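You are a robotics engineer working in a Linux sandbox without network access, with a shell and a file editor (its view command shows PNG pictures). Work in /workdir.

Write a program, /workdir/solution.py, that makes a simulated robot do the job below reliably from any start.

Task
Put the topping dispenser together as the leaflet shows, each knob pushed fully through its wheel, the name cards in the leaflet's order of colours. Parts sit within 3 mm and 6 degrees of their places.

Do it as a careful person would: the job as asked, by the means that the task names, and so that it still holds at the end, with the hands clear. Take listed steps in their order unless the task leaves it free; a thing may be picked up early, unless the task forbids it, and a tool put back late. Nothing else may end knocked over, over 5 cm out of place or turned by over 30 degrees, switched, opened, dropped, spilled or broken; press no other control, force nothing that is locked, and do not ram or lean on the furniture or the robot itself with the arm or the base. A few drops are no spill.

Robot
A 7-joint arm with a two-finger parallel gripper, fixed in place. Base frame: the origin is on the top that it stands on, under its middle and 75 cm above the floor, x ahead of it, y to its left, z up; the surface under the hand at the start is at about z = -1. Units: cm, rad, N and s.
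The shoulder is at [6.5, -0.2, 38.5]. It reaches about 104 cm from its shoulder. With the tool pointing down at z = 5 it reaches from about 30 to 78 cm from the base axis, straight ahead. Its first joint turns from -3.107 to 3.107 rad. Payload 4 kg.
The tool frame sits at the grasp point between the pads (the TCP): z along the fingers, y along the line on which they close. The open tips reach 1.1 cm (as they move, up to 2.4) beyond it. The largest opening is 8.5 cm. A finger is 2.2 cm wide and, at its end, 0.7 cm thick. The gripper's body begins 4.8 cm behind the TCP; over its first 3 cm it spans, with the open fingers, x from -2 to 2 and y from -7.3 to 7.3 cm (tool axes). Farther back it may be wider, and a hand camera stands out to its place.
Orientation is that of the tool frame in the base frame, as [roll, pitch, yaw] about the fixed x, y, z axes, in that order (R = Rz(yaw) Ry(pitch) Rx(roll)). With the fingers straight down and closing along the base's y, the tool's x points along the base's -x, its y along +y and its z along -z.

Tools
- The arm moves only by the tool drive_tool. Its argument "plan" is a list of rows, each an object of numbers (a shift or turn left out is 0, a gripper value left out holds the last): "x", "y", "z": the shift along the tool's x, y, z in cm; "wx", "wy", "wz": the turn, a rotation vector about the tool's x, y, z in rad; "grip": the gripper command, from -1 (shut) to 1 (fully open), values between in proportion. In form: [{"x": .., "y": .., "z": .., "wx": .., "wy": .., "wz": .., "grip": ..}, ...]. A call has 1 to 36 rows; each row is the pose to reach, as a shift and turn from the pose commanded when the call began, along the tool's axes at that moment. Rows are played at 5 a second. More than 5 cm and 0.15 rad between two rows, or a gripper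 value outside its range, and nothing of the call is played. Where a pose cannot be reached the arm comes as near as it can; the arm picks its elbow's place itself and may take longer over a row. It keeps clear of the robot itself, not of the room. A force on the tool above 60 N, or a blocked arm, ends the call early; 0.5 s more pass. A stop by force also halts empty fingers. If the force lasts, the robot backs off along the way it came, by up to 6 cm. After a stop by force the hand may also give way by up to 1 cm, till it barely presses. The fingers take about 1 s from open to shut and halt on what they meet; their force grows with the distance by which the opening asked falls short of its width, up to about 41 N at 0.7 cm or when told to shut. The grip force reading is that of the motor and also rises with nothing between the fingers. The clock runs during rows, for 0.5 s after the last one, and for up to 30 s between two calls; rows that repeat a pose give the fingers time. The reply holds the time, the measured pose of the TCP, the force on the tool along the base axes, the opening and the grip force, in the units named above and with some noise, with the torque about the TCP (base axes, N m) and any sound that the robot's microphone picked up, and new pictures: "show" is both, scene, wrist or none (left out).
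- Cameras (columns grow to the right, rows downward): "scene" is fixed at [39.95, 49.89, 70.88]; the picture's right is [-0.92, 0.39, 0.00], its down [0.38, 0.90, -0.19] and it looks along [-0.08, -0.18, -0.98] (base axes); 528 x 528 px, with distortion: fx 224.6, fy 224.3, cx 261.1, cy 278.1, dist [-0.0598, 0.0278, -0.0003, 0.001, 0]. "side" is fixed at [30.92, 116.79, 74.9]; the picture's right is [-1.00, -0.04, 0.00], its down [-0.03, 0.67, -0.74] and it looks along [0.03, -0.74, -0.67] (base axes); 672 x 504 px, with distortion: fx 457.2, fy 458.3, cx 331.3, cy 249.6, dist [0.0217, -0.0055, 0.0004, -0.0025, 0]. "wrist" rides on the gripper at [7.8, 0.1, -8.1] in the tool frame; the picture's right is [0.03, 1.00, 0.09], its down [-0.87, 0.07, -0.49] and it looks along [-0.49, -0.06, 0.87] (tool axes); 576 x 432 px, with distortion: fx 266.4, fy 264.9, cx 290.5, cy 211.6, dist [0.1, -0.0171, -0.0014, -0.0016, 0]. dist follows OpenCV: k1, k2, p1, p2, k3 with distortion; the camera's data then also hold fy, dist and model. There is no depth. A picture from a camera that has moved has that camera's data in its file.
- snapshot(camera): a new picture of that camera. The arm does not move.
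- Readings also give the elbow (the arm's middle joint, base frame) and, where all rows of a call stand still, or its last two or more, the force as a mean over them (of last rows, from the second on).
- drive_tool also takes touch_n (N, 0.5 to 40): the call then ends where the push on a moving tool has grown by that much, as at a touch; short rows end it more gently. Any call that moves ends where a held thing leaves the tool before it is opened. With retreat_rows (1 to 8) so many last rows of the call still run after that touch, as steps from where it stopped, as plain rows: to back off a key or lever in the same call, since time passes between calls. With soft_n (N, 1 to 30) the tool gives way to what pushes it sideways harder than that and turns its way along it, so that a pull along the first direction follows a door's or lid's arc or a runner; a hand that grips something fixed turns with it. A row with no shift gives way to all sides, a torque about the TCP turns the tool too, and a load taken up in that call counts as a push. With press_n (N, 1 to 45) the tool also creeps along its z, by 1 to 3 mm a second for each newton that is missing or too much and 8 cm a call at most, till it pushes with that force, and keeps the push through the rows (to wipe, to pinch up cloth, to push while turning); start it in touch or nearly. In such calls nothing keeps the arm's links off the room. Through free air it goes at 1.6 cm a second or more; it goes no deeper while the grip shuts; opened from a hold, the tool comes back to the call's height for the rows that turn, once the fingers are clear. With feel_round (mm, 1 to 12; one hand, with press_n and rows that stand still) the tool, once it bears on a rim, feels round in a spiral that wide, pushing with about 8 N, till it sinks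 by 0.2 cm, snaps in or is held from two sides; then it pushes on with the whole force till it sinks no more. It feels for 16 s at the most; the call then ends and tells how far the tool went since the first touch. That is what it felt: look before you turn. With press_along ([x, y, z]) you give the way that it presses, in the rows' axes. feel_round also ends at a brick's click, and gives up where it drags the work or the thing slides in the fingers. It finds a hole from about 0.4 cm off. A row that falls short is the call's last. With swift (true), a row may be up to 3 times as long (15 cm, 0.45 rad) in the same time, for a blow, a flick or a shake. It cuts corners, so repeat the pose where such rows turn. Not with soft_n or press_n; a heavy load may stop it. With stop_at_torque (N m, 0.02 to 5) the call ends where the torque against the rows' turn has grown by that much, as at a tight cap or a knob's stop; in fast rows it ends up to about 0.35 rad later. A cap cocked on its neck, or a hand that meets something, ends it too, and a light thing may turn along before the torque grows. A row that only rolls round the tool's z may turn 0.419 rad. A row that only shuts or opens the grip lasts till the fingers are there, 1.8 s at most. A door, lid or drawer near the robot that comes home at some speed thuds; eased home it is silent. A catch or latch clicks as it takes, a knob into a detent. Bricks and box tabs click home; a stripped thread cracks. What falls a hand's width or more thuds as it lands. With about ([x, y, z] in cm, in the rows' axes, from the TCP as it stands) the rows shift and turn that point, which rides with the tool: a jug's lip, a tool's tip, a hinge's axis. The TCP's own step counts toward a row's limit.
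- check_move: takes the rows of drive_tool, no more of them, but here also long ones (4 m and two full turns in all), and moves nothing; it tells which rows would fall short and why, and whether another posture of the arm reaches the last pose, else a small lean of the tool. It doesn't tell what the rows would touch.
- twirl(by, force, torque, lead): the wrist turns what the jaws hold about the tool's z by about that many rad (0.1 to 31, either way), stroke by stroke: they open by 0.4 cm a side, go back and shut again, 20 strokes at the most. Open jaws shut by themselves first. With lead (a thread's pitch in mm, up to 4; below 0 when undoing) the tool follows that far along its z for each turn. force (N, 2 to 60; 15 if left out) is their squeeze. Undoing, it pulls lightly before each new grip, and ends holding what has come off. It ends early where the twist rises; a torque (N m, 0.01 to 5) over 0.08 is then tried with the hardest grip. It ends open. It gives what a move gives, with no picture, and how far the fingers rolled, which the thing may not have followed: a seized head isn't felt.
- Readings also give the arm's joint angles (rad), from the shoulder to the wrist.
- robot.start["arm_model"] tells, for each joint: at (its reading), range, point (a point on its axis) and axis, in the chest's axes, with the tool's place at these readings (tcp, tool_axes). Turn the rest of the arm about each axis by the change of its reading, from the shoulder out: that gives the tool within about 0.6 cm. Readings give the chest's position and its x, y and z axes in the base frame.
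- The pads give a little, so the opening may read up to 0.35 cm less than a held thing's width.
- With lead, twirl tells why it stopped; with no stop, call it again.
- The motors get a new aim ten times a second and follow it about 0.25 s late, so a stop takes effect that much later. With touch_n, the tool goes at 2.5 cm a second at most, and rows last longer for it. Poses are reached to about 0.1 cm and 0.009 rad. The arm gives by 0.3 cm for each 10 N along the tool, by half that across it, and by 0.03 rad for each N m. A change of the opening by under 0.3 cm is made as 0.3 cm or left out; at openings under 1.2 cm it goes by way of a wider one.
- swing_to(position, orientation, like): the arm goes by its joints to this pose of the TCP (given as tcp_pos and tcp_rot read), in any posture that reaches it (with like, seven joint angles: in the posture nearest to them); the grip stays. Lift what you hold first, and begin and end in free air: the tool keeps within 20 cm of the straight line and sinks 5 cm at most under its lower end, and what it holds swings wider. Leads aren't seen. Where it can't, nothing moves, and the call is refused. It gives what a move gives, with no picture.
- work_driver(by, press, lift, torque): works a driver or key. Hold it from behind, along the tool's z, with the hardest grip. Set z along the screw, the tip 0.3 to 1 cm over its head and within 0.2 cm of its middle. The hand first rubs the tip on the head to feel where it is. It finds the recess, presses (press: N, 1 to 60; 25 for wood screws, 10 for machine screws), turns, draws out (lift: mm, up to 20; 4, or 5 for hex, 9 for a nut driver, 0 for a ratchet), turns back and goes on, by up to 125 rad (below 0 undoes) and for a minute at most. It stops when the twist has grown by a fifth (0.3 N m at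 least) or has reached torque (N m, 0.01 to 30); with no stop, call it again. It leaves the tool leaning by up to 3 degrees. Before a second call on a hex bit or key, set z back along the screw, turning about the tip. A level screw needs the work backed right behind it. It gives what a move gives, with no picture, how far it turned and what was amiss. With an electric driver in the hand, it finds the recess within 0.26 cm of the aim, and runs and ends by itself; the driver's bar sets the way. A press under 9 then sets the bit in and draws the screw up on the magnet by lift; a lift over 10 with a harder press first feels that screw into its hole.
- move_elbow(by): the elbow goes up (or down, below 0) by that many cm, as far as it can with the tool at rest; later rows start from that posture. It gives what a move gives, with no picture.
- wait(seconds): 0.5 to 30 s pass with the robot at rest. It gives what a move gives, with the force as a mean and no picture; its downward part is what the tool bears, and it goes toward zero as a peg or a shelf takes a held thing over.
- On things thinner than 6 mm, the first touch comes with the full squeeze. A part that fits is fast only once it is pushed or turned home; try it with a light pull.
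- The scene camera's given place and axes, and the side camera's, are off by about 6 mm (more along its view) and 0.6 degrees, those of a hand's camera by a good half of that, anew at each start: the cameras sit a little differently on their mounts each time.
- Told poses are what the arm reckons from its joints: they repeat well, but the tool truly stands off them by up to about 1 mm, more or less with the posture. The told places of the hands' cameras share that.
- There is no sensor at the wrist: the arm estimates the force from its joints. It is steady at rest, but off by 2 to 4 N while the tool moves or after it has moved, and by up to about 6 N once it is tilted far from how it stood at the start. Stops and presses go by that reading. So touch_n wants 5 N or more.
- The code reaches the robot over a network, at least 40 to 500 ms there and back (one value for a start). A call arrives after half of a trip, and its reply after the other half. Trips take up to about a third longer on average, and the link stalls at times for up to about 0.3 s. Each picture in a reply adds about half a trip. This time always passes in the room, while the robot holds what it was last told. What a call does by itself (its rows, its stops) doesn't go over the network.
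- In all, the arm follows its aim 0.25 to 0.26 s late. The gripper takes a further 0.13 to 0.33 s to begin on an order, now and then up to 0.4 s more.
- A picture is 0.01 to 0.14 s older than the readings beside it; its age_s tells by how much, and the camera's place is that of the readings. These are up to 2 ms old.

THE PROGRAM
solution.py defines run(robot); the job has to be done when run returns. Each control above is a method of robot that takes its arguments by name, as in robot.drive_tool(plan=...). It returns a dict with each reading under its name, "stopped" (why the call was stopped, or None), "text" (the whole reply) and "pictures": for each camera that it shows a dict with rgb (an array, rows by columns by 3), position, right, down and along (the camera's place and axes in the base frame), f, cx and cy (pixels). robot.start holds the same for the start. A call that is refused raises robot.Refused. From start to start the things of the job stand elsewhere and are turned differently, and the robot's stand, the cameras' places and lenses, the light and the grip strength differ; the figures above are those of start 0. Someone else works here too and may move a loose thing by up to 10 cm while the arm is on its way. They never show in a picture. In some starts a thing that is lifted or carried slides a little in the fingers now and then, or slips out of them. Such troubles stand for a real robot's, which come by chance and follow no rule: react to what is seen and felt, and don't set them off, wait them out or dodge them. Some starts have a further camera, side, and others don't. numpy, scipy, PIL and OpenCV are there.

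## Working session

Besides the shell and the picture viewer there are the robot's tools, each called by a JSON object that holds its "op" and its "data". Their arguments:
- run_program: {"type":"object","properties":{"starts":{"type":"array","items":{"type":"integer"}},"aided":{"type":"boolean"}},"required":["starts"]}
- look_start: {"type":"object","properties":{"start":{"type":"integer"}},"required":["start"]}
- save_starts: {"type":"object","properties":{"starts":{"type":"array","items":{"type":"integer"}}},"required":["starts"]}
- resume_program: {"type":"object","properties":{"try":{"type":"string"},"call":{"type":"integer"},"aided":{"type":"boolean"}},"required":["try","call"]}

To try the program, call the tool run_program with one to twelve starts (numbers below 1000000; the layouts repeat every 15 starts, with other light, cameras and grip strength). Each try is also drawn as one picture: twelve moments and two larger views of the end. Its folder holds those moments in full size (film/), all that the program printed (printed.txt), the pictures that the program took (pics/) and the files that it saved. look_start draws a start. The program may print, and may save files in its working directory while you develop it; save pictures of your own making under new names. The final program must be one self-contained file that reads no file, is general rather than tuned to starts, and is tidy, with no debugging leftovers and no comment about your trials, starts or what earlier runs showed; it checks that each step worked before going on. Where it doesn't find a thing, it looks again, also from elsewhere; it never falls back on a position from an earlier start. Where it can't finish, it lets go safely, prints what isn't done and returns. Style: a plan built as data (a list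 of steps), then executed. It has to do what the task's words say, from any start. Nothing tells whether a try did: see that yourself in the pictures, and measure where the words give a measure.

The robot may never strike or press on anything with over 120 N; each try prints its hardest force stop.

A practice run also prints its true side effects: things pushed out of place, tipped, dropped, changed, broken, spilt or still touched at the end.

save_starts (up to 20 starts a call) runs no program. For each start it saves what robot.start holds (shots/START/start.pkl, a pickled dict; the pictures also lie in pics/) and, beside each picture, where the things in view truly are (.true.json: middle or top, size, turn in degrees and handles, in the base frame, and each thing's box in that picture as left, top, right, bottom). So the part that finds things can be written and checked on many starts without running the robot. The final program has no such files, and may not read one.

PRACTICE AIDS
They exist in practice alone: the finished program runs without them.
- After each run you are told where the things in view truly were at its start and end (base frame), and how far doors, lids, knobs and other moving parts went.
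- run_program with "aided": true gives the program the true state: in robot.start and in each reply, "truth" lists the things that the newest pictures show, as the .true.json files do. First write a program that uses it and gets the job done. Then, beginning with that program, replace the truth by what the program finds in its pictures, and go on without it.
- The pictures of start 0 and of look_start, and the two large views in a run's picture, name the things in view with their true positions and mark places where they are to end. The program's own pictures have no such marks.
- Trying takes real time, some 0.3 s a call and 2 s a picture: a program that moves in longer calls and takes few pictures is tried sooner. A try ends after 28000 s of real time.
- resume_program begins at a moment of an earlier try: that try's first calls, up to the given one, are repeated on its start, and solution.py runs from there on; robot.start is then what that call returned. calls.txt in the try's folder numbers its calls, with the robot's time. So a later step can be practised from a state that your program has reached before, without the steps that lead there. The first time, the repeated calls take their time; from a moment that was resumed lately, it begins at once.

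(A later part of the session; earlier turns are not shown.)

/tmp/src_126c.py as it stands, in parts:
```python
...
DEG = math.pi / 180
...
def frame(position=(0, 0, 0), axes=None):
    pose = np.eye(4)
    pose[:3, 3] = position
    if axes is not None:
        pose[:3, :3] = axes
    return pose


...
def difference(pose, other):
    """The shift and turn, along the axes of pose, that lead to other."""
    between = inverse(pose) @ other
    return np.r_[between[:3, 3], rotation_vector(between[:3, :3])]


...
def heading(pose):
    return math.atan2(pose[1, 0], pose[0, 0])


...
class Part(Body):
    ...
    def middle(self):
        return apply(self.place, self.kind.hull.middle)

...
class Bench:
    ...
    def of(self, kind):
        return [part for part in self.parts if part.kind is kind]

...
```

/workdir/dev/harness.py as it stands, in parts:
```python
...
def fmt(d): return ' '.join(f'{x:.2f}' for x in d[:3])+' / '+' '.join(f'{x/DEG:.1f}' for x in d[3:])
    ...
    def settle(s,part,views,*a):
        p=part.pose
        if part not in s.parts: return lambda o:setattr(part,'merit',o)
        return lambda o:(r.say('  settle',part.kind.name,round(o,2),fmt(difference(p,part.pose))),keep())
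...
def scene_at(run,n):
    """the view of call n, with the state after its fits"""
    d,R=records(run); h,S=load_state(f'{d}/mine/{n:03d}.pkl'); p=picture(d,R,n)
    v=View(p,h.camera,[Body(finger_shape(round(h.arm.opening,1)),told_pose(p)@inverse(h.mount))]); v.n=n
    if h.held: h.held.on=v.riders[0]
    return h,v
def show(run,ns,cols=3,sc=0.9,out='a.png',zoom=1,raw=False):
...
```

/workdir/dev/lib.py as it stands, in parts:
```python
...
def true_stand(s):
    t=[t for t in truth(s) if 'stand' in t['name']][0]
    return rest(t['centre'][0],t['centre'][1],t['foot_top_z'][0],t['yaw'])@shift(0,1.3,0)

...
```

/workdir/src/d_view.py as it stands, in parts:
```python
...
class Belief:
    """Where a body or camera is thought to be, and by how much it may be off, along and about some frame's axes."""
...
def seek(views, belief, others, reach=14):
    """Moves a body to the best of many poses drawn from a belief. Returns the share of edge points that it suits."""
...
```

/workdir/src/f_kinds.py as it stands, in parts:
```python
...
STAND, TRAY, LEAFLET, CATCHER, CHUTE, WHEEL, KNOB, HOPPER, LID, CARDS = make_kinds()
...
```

```bash
cd /workdir; cat src/g_bench.py
```

```text
# ----------------------------------------------------------------------------------------------
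# What is known to be on the table
# ----------------------------------------------------------------------------------------------

class Part(Body):
    def __init__(self, kind, pose):
        super().__init__(kind.shape, pose)
        self.kind, self.bay = kind, None

    @property
    def middle(self):
        return apply(self.place, self.kind.hull.middle)

    @property
    def corners(self):
        return apply(self.place, self.kind.hull.corners)


class Room:
    """The hulls that the hand and what it holds have to keep clear of."""

    def __init__(self, parts, floor):
        self.floor, self.hulls = floor, [part.kind.hull for part in parts]
        self.inverses = [inverse(part.place) for part in parts]
        self.margins = [part.kind.margin if part.on is None or part.kind in (HOPPER, LID) else 0.0 for part in parts]
        self.middles = np.array([apply(part.place, part.kind.hull.middle) for part in parts])
        self.radii = np.array([hull.radius for hull in self.hulls]) + self.margins
        self.tall = [k for k, part in enumerate(parts) if part.kind is not ROBOT and part.corners[:, 2].max() > 15]

    def gap(self, pose, shape, most=2.0):
        """The least room round a shape at a pose, up to most."""
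        most = min((shape.corners @ pose[2, :3]).min() + pose[2, 3] - self.floor, most)
        for k in np.flatnonzero(shape.distance(apply(inverse(pose), self.middles)) - self.radii < most):
            most = self.hulls[k].gap(shape, self.inverses[k] @ pose, most + self.margins[k]) - self.margins[k]
        return most

    def hand_gap(self, pose, opening, most=2.0):
        """The least room round the hand and the forearm, up to most."""
        forearm = apply(forearm_pose(joints_for(pose)), np.outer(np.linspace(0, FOREARM, 9), Z))
        for k in self.tall:
            most = min(self.hulls[k].distance(apply(self.inverses[k], forearm)).min() - 6, most)
        return self.gap(pose, hand_shape(round(opening, 1)), most)


@dataclass
class Region:
    """Where a search looks: in squares round some spots."""
    spots: np.ndarray
    slide: float  # half the side of a square
    rests: list = None  # how the thing lies there, if not as it usually does on the table
    ground: list = ()
    slacks: tuple = ((0.1, 0),)  # pairs of how far its height may be off and by how many degrees it may lean


def squares(pose, x, y, slide, **more):
    """The region that covers a stretch of the table, given in the frame of a pose."""
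    ticks = 2 * slide * np.arange(-8, 9)
    spots = pose[:3, 3] + np.array(list(itertools.product(ticks, ticks, [0])))
    low, high = np.transpose([span(x), span(y)]) + [[-0.7 * slide], [0.7 * slide]]
    local = apply(inverse(pose), spots)[:, :2]
    return Region(spots[((local > low) & (local < high)).all(1)], slide, **more)


class Bench:
    """The things on the table, as the pictures have shown them."""

    SURE = 0.45

    def __init__(self):
        self.parts, self.stand, self.table = [Part(ROBOT, np.eye(4))], None, -1.0
        self.headroom = 0.0  # kept over the table for things that haven't been found yet
        self.spots = np.zeros((0, 3))  # points of the table on which only things of the job have been seen
        self.foreign = np.zeros((0, 3))  # points that are taken by other things, off the table or unseen

    def add(self, part, bay=None):
        """Takes note of a part: loose, or fitted in a bay, with its frame turned as its seat's."""
        self.parts.append(part)
        if bay is not None:
            part.pose = part.pose @ nearest_twin(part.kind, part.place, self.seat(part.kind, bay))
            part.ride(self.stand)
            part.bay = bay

    def without(self, parts):
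        other = copy.copy(self)
        other.parts = [part for part in self.parts if part not in parts]
        return other

    def built_up(self):
        """The bench as it will be when the lids are on."""
        later = self.without([part for part in self.parts if part.kind in STACK])
        for kind, bay in itertools.product(STACK, BAYS):
            later.add(Part(kind, later.seat(kind, bay)), bay)
        return later

    def of(self, kind):
        return [part for part in self.parts if part.kind is kind]

    def loose(self, kind):
        return [part for part in self.of(kind) if part.on is None]

    def strays(self):
        """The loose parts that may be laid elsewhere on the table."""
        return [part for kind in (LID, CHUTE, WHEEL, HOPPER) for part in self.loose(kind)]

    def missing(self, kind):
        return kind.count - len(self.of(kind))

    def fitted(self, kind, bay):
        return next((part for part in self.of(kind) if part.bay == bay), None)

    def host(self, kind, bay):
        return self.stand if kind.host is STAND else self.fitted(kind.host, bay)

    def seat(self, kind, bay):
        """Where a part of a kind belongs in a bay."""
        return self.host(kind, bay).place @ shift(bay * PITCH if kind.host is STAND else 0) @ frame(kind.seat)

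    def far_bays_first(self, kind):
        """The bays in the order in which no part of a kind has to be carried over one that is in already."""
        side = sum(apply(inverse(self.stand.pose), part.middle)[0] for part in self.loose(kind))
        return sorted(BAYS, key=lambda bay: bay * side)

    def off_seat(self, part):
        return difference(self.seat(part.kind, part.bay), part.place)

    def seated(self, part):
        off = self.off_seat(part)
        leaning = np.linalg.norm(off[3:] * (1, part.kind not in (WHEEL, KNOB), 1))
        return off[:3] @ part.kind.outward < 0.24 and np.linalg.norm(off[:3]) < 0.35 and leaning < 4.5 * DEG

    def reseat(self, part, off=(0,) * 6):
        """Takes a fitted part to be off its seat by a shift and turn."""
        part.pose = inverse(self.stand.pose) @ nudged(self.seat(part.kind, part.bay), off)

    def snug(self, part):
        """Brings the pose of a part that sits in its place within the play that it has there."""
        play = np.r_[0.11, 0.11, 0.03, np.array([0.25, 0.25, 2]) * DEG]
        self.reseat(part, np.clip(self.off_seat(part), -play, play))

    def room(self, *leave_out):
        return Room([part for part in self.parts if part not in leave_out], self.table + self.headroom)

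    def clutter_height(self, poses):
        """The top of the tallest loose part that someone may have moved under some tool poses."""
        way = np.array(poses)[:, :2, 3]
        return max([self.table + self.headroom] + [part.corners[:, 2].max() for part in self.parts if part.kind.host
                                                   and part.on is None and cdist(way, part.corners[:, :2]).min() < 16])

    def under(self, points):
        """Whether the table lies under all of some points."""
        return cdist(points[:, :2], self.spots[:, :2]).min(1).max() < 2

    def inland(self, point):
        """A level shift that leads from a point away from the table's edge; the nearer that is, the longer."""
        offsets = (self.spots - point) * (1, 1, 0)
        near = offsets[np.linalg.norm(offsets, axis=1) < 22]
        return 1.4 * near.sum(0) / (len(near) + 1)

    def level(self):
        """Sets the stand level, and takes the table's height from it."""
        self.stand.pose = frame(self.stand.pose[:3, 3]) @ turn(Z, heading(self.stand.pose))
        self.table = self.stand.pose[2, 3]

    def tiles(self, x, y, size):
        """The middles of squares that cover a stretch of the table, given in the stand's frame."""
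        ticks = [np.linspace(low + size / 2, high - size / 2, math.ceil((high - low) / size)) for low, high in (x, y)]
        return apply(self.stand.pose, [(a, b, 0) for k, a in enumerate(ticks[0]) for b in ticks[1][::(-1) ** k]])

    def best_views(self, views, middle, radius, count):
        """The views that show a patch nearest, steepest and least hidden."""
        def badness(view):
            sight = view.pose[:3, 3] - middle
            return np.linalg.norm(sight) / min(unit(sight)[2], 0.9) ** 3 * (6 - 5 * view.share_seen(patch, screens))

        patch = middle + np.c_[np.vstack([polygon(radius, 10), polygon(radius / 2, 5)]), np.zeros(15)]
        screens = [part for part in self.parts if part.kind in (ROBOT, STAND, LEAFLET)]
        return sorted((view for view in views if view.shows(view.project(middle))), key=badness)[:count]

    def settle(self, part, views, height=0.1, lookalikes=(np.eye(4),), wobble=0.0):
        """Fits a loose part to some views, starting from each of some turns. Returns how well it agrees."""
        def belief(cm, degrees):
            return Belief(part, (cm, cm, height), (wobble, wobble, degrees), frame(part.middle))

        wobble = wobble or part.kind.wobble
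        start, guesses, outcomes = part.pose, [], [(0.0, part.pose)]
        for lookalike in lookalikes:
            part.pose = start @ lookalike
            guesses.append((seek(views, belief(0.5, min(30 / part.shape.radius, 10)), self.parts), part.pose))
        for share, part.pose in ranked(guesses)[:2]:
            if share > 0.35:
                seek(views, belief(0.25, 15 / part.shape.radius), self.parts, 8)
                outcomes.append((fit([(view, part) for view in views], [belief(0.5, 5)], self.parts), part.pose))
        agreement, part.pose = ranked(outcomes)[0]
        return agreement

    def tumble(self, part, views):
        """Fits a loose part to some views in whatever attitude, near where it is. Returns how well it agrees."""
        middle, outcomes = part.kind.hull.middle, []
        guesses = [(0, frame(part.middle, axes) @ frame(-middle)) for axes in Rotation.random(200, 0).as_matrix()]
        for keep, cm, degrees, reach in ((40, (0.4, 0.4, 0.8), 9, 20), (12, 0.4, 7, 14), (4, 0.3, 5, 14)):
            for k, (_, part.pose) in enumerate(guesses):
                guesses[k] = seek(views, Belief(part, cm, degrees, frame(part.middle)), self.parts, reach), part.pose
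            guesses = ranked(guesses)[:keep]
        for _, part.pose in guesses:
            outcomes.append((self.settle(part, views, 0.3, part.kind.lookalikes, 3), part.pose))
        agreement, part.pose = ranked(outcomes)[0]
        return agreement

    def out_of_bounds(self, points):
        """Which points are where no part can be: in or on the robot's foot, or far from the table."""
        off = cdist(points[:, :2], self.spots[:, :2]).min(1) > 7 if len(self.spots) else np.hypot(*points.T[:2]) > 90
        return off | (ROBOT.hull.distance(np.minimum(points, (math.inf, math.inf, 9))) < 2.5)

    def overlaps(self, part):
        if self.out_of_bounds(part.middle[None])[0]:
            return True
        return any(np.linalg.norm(other.middle - part.middle) < 2.2
                   or other.kind.hull.distance(apply(inverse(other.place), [part.middle]))[0] < 0
                   for other in self.parts if other is not part and other.kind is not TRAY)

    def matched(self, kind, views, region):
        """Parts of a kind that may lie in a region, the likeliest first, each after its likeness and agreement."""
        sign, slide, candidates, distinct = kind.sign or kind.shape, region.slide, [], []
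        for spot, rest in itertools.product(region.spots, region.rests or kind.rests[:1]):
            body = Body(sign, moved(rest, (*(spot - apply(rest, sign.middle))[:2], self.table)))
            for view in self.best_views(views, apply(body.pose, sign.middle), 0.7 * (slide + sign.radius), kind.glances):
                candidates += matches(view, body, distinct_yaws(kind, rest), slide, self.parts, region.ground)
        for likeness, pose in ranked(candidates):
            if len(distinct) < 100 and not self.overlaps(Part(kind, pose)) and \
                    all(cm > 0.7 or rad > 0.2 for cm, rad in (apart(pose, other) for _, other in distinct)):
                distinct.append((likeness, pose))
        for likeness, pose in distinct:
            nearest = self.best_views(views, apply(pose, sign.middle), sign.radius, 3) or views[:1]
            closer = matches(nearest[0], Body(sign, pose), np.arange(-1, 2) * kind.yaws.step * DEG, max(slide / 4, 1.5),
                             self.parts, region.ground)
            likeness, pose = ranked(closer or [(likeness, pose)])[0]
            for height, wobble in region.slacks:
                part = Part(kind, pose)
                agreement = self.settle(part, nearest, height, kind.lookalikes, wobble) - 0.06 * bool(wobble)
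                yield likeness, agreement - 0.12 * (cdist([part.middle[:2]], self.foreign[:, :2]) < 1.5).any(), part

    def search(self, kind, views, region, count=1, least=0.48):
        """Looks for things of a kind in a region, and adds up to count of them."""
        def add_better_than(need):
            for _, agreement, part in ranked(found):
                if len(added) < count and agreement > need and part not in added and not self.overlaps(part):
                    added.append(part)
                    self.parts.append(part)
            return added

        found, added = [], []
        for likeness, agreement, part in self.matched(kind, views, region) if count else ():
            found.append((agreement ** 2 * likeness, agreement, part))
            if len(found) >= 5 + 4 * count and len(add_better_than(max(least, 0.6))) == count:
                break
        return add_better_than(least)

    def sighted(self, kind, sighting, views, middles):
        """Parts of a kind in any attitude where its colours show near some middles, each after its agreement."""
        top = max(part.corners[:, 2].max() for part in self.parts if part.kind not in (ROBOT, LEAFLET))
        spots = sighting.spots((*middles.min(0)[:2] - 9, self.table), (*middles.max(0)[:2] + 9, top + 4))
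        for spot in spots[~self.out_of_bounds(spots)][:4]:
            nearest = self.best_views(views, spot, 3, 4)
            for pose in sighting.poses(nearest, spot, self.table) if nearest else ():
                part = Part(kind, pose)
                yield self.settle(part, nearest, 0.3, wobble=5) - 0.06, part

    def leads(self, kind, views, regions, hints=()):
        """Pairs of a merit and a part that may be a lost one: in some regions, above them, or as one of some hints."""
        def nearest(part):
            return self.best_views(views, part.middle, 3, 4)

        def cover(part):
            return sighting.cover(nearest(part), part.pose[:3, :3], part.pose[:3, 3]) if sighting else 0.14

        def plausible(part, air):
            return (len(nearest(part)) > 1 and not self.overlaps(part)
                    and Room(self.without(self.of(LEAFLET)).parts, self.table).gap(part.pose, kind.hull, 3) < air)

        sighting = kind not in (CATCHER, HOPPER, TRAY) and Sighting(kind.shape, views, self.parts)
        found = [(self.settle(part, nearest(part), 0.3, wobble=3) - 0.06, part) for part in hints if nearest(part)]
        for region in regions:
            for k, (_, agreement, part) in enumerate(self.matched(kind, views, region)):
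                found.append((agreement, part))
                if k - len(region.spots) > (8 if ranked(found)[0][0] > 0.66 else 55):
                    break
        if sighting:
            found += self.sighted(kind, sighting, views, np.vstack([region.spots for region in regions]))
        found = [lead for lead in ranked(found) if plausible(lead[1], 2.0)]
        if found and found[0][0] < 0.6 and kind.shape.radius < 10:
            part = Part(kind, max(found, key=lambda lead: 0.2 * lead[0] + cover(lead[1]))[1].pose)
            found.append((self.tumble(part, nearest(part)) - 0.06, part))
        return ranked((score + min(cover(part), 0.3) / 2, part) for score, part in found if plausible(part, 0.8))


def distinct_yaws(kind, rest):
    """The kind's yaws, without those at which it would look as at an earlier one."""
    repeats = [rotation_vector((rest @ twin @ inverse(rest))[:3, :3]) for twin in kind.twins]
    period = min([abs(w[2]) for w in repeats if abs(w[2]) > 0.1 and math.hypot(*w[:2]) < 0.01] + [2 * math.pi])
    return [yaw * DEG for yaw in kind.yaws if yaw * DEG < period - 0.01]
```

```bash
cd /workdir/dev; python - <<'E'
from harness import *
show('046_start56',[4,6,12,15,18,20],cols=3,sc=0.9)
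E
```

```text
(no output)
```

View /workdir/v/a.png

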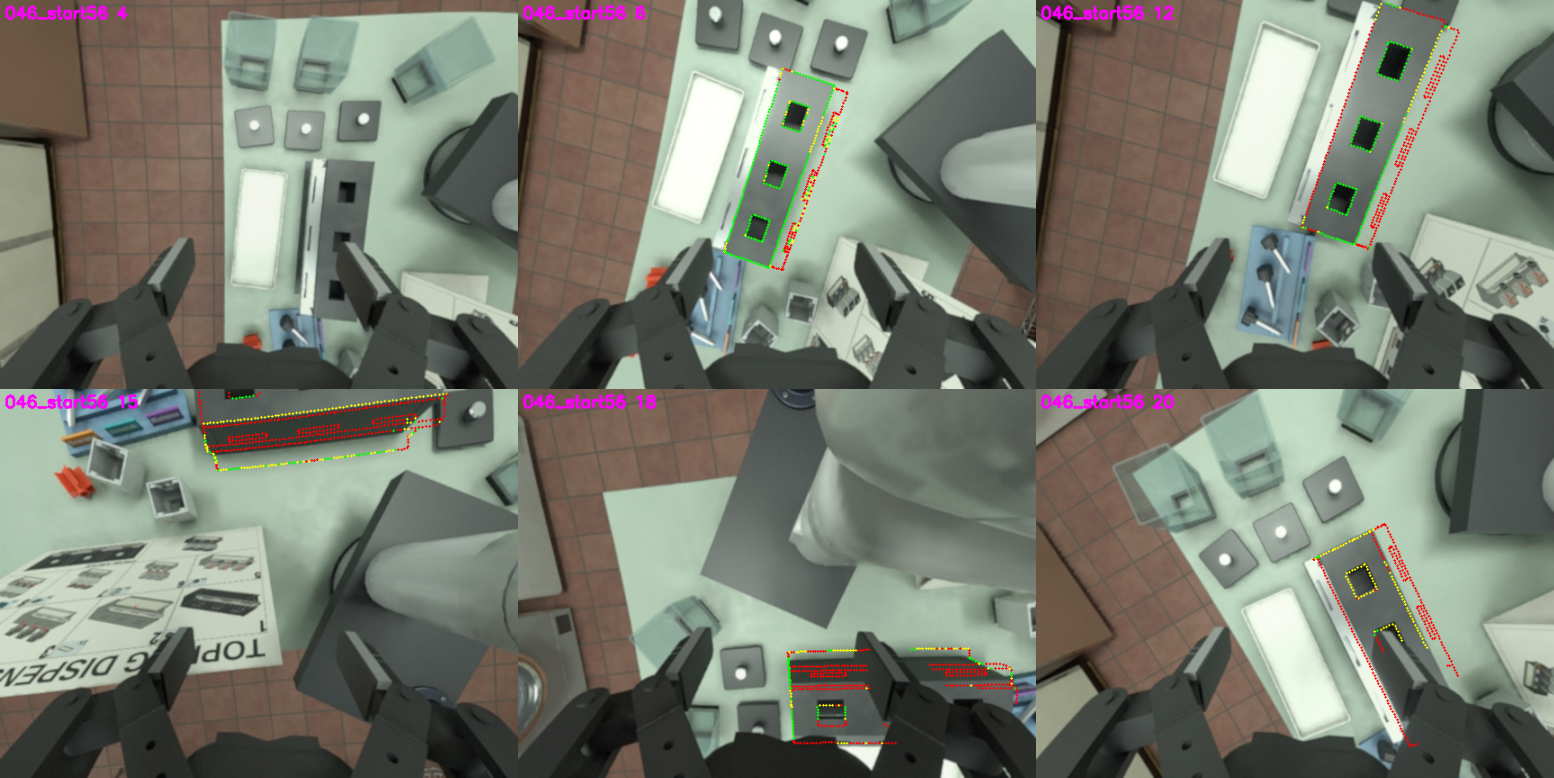

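```bash
cd /workdir/dev; grep -n "STAND = " -A6 ../src/f_kinds.py; grep -n "lookalikes" ../src/f_kinds.py; grep -n "^def seek" -A32 ../src/d_view.py; python - <<'E'
from harness import *
h,v=scene_at('046_start56',6)
B=h.bench; st=B.of(STAND)[0]; p0=st.pose
for L in STAND.lookalikes:
    st.pose=p0@L
    def belief(cm,deg): return Belief(st,(cm,cm,0.8),(STAND.wobble,STAND.wobble,deg),frame(st.middle))
    s=seek([v],belief(0.5,min(30/st.shape.radius,10)),B.parts)
    st.pose=p0@L
    a=B.settle(st,[v],0.8); print(round(s,2),round(a,2),st.middle.round(2),round(heading(st.pose)/DEG,1), fmt(difference(p0@L,st.pose)))
print(true_stand(56)[:3,3])
E
```

```text
175:BEFORE_STAND = Shape([box(17, (-14, -7), (0, 1))])
176-DOORSTEP = Kind("room to work in", BEFORE_STAND, BEFORE_STAND, range(0))
177-ROBOT_PIECES = [prism(polygon(11, 12), 2, (-2, 7)), box((-10, 12.5), (-12.5, 21.7), (7, 11)),
178-                prism(polygon(5.2, 8) + SHOULDER[:2], 2, (11, 33)), prism(polygon(3.5, 8) + (-4.5, 17.2), 2, (11, 90))]
179-ROBOT = Kind("robot", Shape([Piece(piece.corners, finish=VAGUE) for piece in ROBOT_PIECES]), Shape(ROBOT_PIECES, 2),
180-             range(0), margin=0.8)
68:    lookalikes: list = field(default_factory=lambda: [np.eye(4)])  # turns that a search doesn't tell apart
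102:                 lookalikes=[shift(k * PITCH) for k in (0, -1, 1)], margin=0.15, count=1)
104:                lookalikes=[upright, shift(y=-11.2) @ turn(Z, half)], count=1)
109:                   lookalikes=[shift(x) for x in (0, 1, -1, 2, -2)], twins=turns(Z, 2),
120:                 lookalikes=turns(Z, 4)[:2], twins=turns(Z, 2),
130:                 lying(shape, upright, turn(X, quarter)), lookalikes=turns(Z, 12)[:6], twins=faces,
141:                lookalikes=[shift(y=KNOB_HEAD) @ turn(Z, k * 14 * DEG) @ shift(y=-KNOB_HEAD) for k in range(-3, 4)],
361:def seek(views, belief, others, reach=14):
362-    """Moves a body to the best of many poses drawn from a belief. Returns the share of edge points that it suits."""
363-    body, rates, merits = belief.thing, [np.zeros((0, 6))], [np.zeros((0, 4 * reach + 1))]
364-    for outline in (Outline(view, body, others, 300 // len(views)) for view in views):
365-        if len(outline.points):
366-            rates.append(outline.residuals()[1])
367-            merits.append(np.sqrt(np.minimum(outline.profiles(reach)[1] / 12, 1)))
368-    spread, best = np.linalg.inv(belief.root), np.zeros(6)
369-    rates, merits = np.float32(2 * np.vstack(rates) @ spread), np.pad(np.vstack(merits), ((0, 0), (6, 6)))
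370-    for scale, count, slack in ((1.0, 1500, 5), (0.3, 500, 3), (0.1, 200, 3)):
371-        table = np.float32(np.max([np.roll(merits, k, 1) * (1 - (k / (slack + 1)) ** 2) for k in range(-slack, slack + 1)], 0))
372-        draws = best + scale * DRAWS[:count]
373-        columns = np.clip(rates @ np.float32(draws.T) + (2 * reach + 6.5), 0, table.shape[1] - 1).astype(np.int32)
374-        shares = np.take_along_axis(table, columns, 1).sum(0) / (len(table) + 10)
375-        best = draws[(shares - 0.004 * (draws ** 2).sum(1)).argmax()]
376-    body.pose = nudged(body.pose, spread @ best)
377-    return shares.max()
378-
379-
380-def fit(sightings, beliefs, others=(), reaches=(3, 2.5, 2)):
381-    """Moves the things of the beliefs till the bodies' edges meet those in the views.
382-
383-    sightings: pairs of a view and a body. Returns the share of edge points that agree.
384-    """
385-    slots = {id(belief.thing): slice(6 * k, 6 * k + 6) for k, belief in enumerate(beliefs)}
386-    outlines = []
387-    for stage, reach in enumerate(reaches):
388-        if stage in (0, len(reaches) - 2):
389-            outlines = [Outline(view, body, others) for view, body in sightings]
390-            outlines = [outline for outline in outlines if len(outline.points)]
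391-        for outline in outlines:
392-            outline.search(reach)
393-        for _ in range(2):
0.57 0.61 [ 27.81 -20.09   2.07] -152.6 0.00 -0.02 -0.00 / -0.1 -0.1 -0.0
0.38 0.39 [ 37.11 -15.27   2.13] -152.6 0.03 0.01 0.11 / 0.1 -0.1 -0.0
0.4 0.41 [ 18.52 -24.97   2.04] -152.3 -0.01 0.03 -0.07 / -0.1 0.0 0.3
[ 28.41  -20.742  -0.8  ]
```

```bash
cd /workdir/dev; sed -n 55,174p ../src/f_kinds.py; cat ed.py
```

```text
        for contact, across, width in ((off * Y, X, 5.6), (2 * off * X, Y, 3.4)):
            grasps += pinches(contact, across, width, width + 0.8, depth(lean), [lean], faces, cost=0.5 + abs(off))
    return grasps + pinches(2.9 * Z, Y, 0.4, 2.0, 0.5, (-20, 0, 20), cost=1.0)


@dataclass(eq=False)
class Kind:
    name: str
    shape: Shape
    hull: Shape  # what others keep clear of
    yaws: range  # degrees at which a search tries it
    rests: list = field(default_factory=lambda: [np.eye(4)])  # how it can lie on the table; the usual way first
    sign: Shape = None  # what a search looks for, if not all of it
    lookalikes: list = field(default_factory=lambda: [np.eye(4)])  # turns that a search doesn't tell apart
    twins: list = field(default_factory=lambda: [np.eye(4)])  # turns that leave it as it is
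    glances: int = 2  # in how many views a search tries each spot
    wobble: float = 0.3  # degrees by which it may lie off level
    margin: float = 0.4
    grasps: list = ()
    squeeze: float = 1.0  # cm by which the opening asked falls short of its width
    count: int = 3
    host: "Kind" = None
    seat: tuple = (0, 0, 0)  # its place in the host's frame
    way_in: tuple = (0, 0, 0)  # from where it is let go to where it is just free of the host
    short: tuple = (0, 0, 0)  # from its place to where it is let go; the rest is a push
    play: float = 0.1  # its room to each side as it goes in
    standoff: float = 0.5  # the least distance from the host at which it doesn't hide it
    twist: float = 0.0  # by how much it is turned to and fro about its y axis as it goes in
    pushes: list = ()  # tool poses at which the shut fingers touch it for that push
    last_grasps: list = ()  # grasps that leave the fingers room to drive it the rest of the way
    slack: float = math.inf  # how far it may slide out of the fingers and still be put in

    @property
    def outward(self):
        """The axis of its seat along which it comes out."""
        return unit(np.array(self.way_in, float)).round()


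def nearest_twin(kind, pose, goal):
    return min(kind.twins, key=lambda twin: apart(pose @ twin, goal)[1])


def make_kinds():
    quarter, half = math.pi / 2, math.pi
    every_lean, some_leans, upright = range(-180, 180, 15), range(-45, 46, 15), np.eye(4)
    stand = Kind("stand", stand_shape(), Shape([box(17, 4.6, (0, STAND_TOP)), box(17, (-7.2, 0), (6.2, RAIL_TOP)),
                                                box(17, (-7.2, 0), (0, 0.4))]), range(0, 360, 8),
                 lookalikes=[shift(k * PITCH) for k in (0, -1, 1)], margin=0.15, count=1)
    tray = Kind("tray", tray_shape(), tray_shape(), range(0, 360, 10), margin=0.0,
                lookalikes=[upright, shift(y=-11.2) @ turn(Z, half)], count=1)
    leaflet = Kind("leaflet", leaflet_shape(), Shape([prism([(0, 0), (15, 26.3), (20, 26.3), (20, 0)], 0, 20.7)], 2),
                   range(0, 360, 8), sign=leaflet_shape((0, 20.7), (0, 9.5)), glances=3, margin=1.0, count=1)

    catcher = Kind("crumb catcher", catcher_shape(), Shape([box(14.85, 5.6, (0, 1.6))]), range(0, 180, 6),
                   lookalikes=[shift(x) for x in (0, 1, -1, 2, -2)], twins=turns(Z, 2),
                   grasps=pinches(-5.45 * Y + 1.15 * Z, Y, 0.3, 2.4, 0.6, [0, -20, 20], turns(Z, 2)),
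                   count=1, host=stand, seat=(0, -2.55, STAND_FLOOR), short=(0, -4.5, 0.2), way_in=(0, -5.7, 1.3),
                   pushes=pokes((0, -5.6, 0.7), [10, 17]), slack=0.5)

    shape = chute_shape()
    walls = mirrored([box((2.5, 2.8), 2.8, (SPIGOT, CHUTE_TOP))], X) + mirrored([box(2.5, (2, 2.8), (SPIGOT, 6.3)),
                                                                               box(2.5, (2.5, 2.8), (6.3, CHUTE_TOP))], Y)
    faces = both(turns(Z, 4), [shift(z=4.1) @ turn(Y, quarter)])
    chute = Kind("chute", shape, Shape(walls + [box(2.1, 1.6, (0, SPIGOT))]), range(0, 360, 15),
                 lying(shape, upright, turn(X, quarter), turn(Y, quarter), turn(X, half)),
                 lookalikes=turns(Z, 4)[:2], twins=turns(Z, 2),
                 grasps=pinches(4.5 * Z, X, 5.6, 7.2, 1.2, every_lean, turns(Z, 4)[:2])
                 + pinches(2.2 * Z, Y, 5.6, 6.6, 0.6, some_leans, faces, cost=0.5)
                 + pinches(2.65 * Z, X, 5.0, 6.0, 0.45, [0], faces, cost=1.5)
                 + pinches(0.6 * Z, Y, 3.2, 4.4, 0.4, (150, 180, 210), cost=0.5)
                 + pinches(2.65 * X + 6 * Z, X, 0.3, 2.0, 0.8, [0], turns(Z, 2), cost=1.0),
                 host=stand, seat=(0, 0, STAND_TOP - SPIGOT), way_in=(0, 0, SPIGOT))

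    shape, faces = wheel_shape(), both(turns(Z, 2), turns(Y, 6))
    wheel = Kind("wheel", shape, Shape([prism(polygon(2.3, 6), 1, 1.85), box(0.8, 2.4, 0.8)]), range(0, 180, 20),
                 lying(shape, upright, turn(X, quarter)), lookalikes=turns(Z, 12)[:6], twins=faces,
                 grasps=pinches(1.95 * Z, X, 2.45, 4.0, 1.5, (-10, 0, 10), turns(Y, 6))
                 + pinches(1.95 * Z, X, 2.45, 4.0, 1.35, (-30, -20, 20, 30), turns(Y, 6))
                 + pinches(1.95 * Z - 1.3 * Y, X, 2.45, 3.4, 1.0, (45, 60, 75, 90, 105), faces, cost=1.0)
                 + pinches(0 * Z, Y, 4.8, 6.4, 0.9, every_lean, cost=0.5)
                 + pinches(0 * Z, X, 4.6, 6.2, 0.9, every_lean, turns(Y, 3), cost=1.0),
                 host=chute, seat=(0, 0, AXLE_HEIGHT), short=(0, 0, 0.6), way_in=(0, 0, 3.0))

    shape = knob_shape()
    knob = Kind("knob", shape, Shape([prism(polygon(1.7, 8), 1, (-4.35, -2.4)), box(0.5, (-2.4, KNOB_TIP), 0.5)]),
                range(0, 360, 12), lying(shape, turn(X, -11 * DEG), upright, turn(X, quarter)), twins=turns(Y, 6),
                lookalikes=[shift(y=KNOB_HEAD) @ turn(Z, k * 14 * DEG) @ shift(y=-KNOB_HEAD) for k in range(-3, 4)],
                wobble=2.5, margin=0.2,
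                grasps=pinches(KNOB_HEAD * Y, Y, 1.95, 3.1, 1.1, [0], turns(Y, 36), aside=1.86)
                + pinches(KNOB_HEAD * Y, X, 3.3, 4.9, 0.5, some_leans, turns(Y, 12), cost=1.0)
                + pinches(0.2 * Y, X, 0.95, 2.2, 0.6, (-40, -20, 0, 25), turns(Y, 12), cost=1.5)
                + pinches(2.4 * Y, X, 0.95, 2.2, 0.35, (-90, -70, -45, -20, 0), turns(Y, 12), cost=2.0),
                host=chute, seat=(0, -2.8 - KNOB_SHOULDER, AXLE_HEIGHT), short=(0, -0.8, 0), way_in=(0, -4.9, 0),
                twist=22 * DEG, slack=0.9,
                last_grasps=pinches(KNOB_HEAD * Y + 1.3 * Z, Y, 1.95, 3.1, 0.53, [0], turns(Y, 36)))

    shape = hopper_shape()
    hopper = Kind("hopper", shape, Shape([box(3.25, 3.25, (0, 2)), box(4.3, 4.3, (2, HOPPER_TOP))]), range(0, 360, 15),
                  lying(shape, upright, turn(X, quarter), turn(X, half)), twins=turns(Z, 4), glances=3, margin=0.3,
                  grasps=pinches(-4.15 * Y + 10 * Z, Y, 0.3, 2.6, 1.5, range(-50, 51, 10), turns(Z, 4))
                  + pinches(0 * Z, X, 6.5, 8.0, 0.75, range(90, 271, 15), turns(Z, 4)[:2], cost=1.0),
                  host=chute, seat=(0, 0, CHUTE_TOP - COLLAR_DEPTH), way_in=(0, 0, COLLAR_DEPTH), standoff=3.0)

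    shape = lid_shape()
    lid = Kind("lid", shape, Shape([box(4.4, 4.4, (0, 1.3)), box(1.2, 1.2, (1.3, 3.3))]), range(0, 360, 15),
               lying(shape, upright, turn(X, half - 24 * DEG)), twins=turns(Z, 4),
               grasps=pinches(2.7 * Z, X, 2.4, 4.4, 0.85, range(-56, 57, 8), turns(Z, 36)[:18]),
               host=hopper, seat=(0, 0, HOPPER_TOP - LIP), way_in=(0, 0, LIP))

    cards, hull = {}, Shape([box(2.8, 0.2, (0, 1.5)), box(2.1, 0.2, (0, 3.4))], 0.2)
    for colour, rgb in CARD_COLOURS.items():
        shape = card_shape(rgb)
        cards[colour] = Kind(colour + " card", shape, hull, range(0, 360, 12), lying(shape, turn(X, quarter), upright),
                             twins=turns(Z, 2), margin=0.1, grasps=card_grasps(), squeeze=0.3, count=1,
                             host=stand, seat=(0, SLOT_Y, RAIL_TOP - 1.2), way_in=(0, 0, 1.2), play=0.07)
    return stand, tray, leaflet, catcher, chute, wheel, knob, hopper, lid, cards


STAND, TRAY, LEAFLET, CATCHER, CHUTE, WHEEL, KNOB, HOPPER, LID, CARDS = make_kinds()
STACK, BAYS = (CHUTE, WHEEL, KNOB, HOPPER, LID), (-1, 0, 1)
def sub(f,a,b,n=1):
    f='/workdir/'+(f if '/' in f else 'src/'+f)
    s=open(f).read(); assert s.count(a)>=1,(f,a); assert n==0 or s.count(a)==1,(f,a,'many'); open(f,'w').write(s.replace(a,b))
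```

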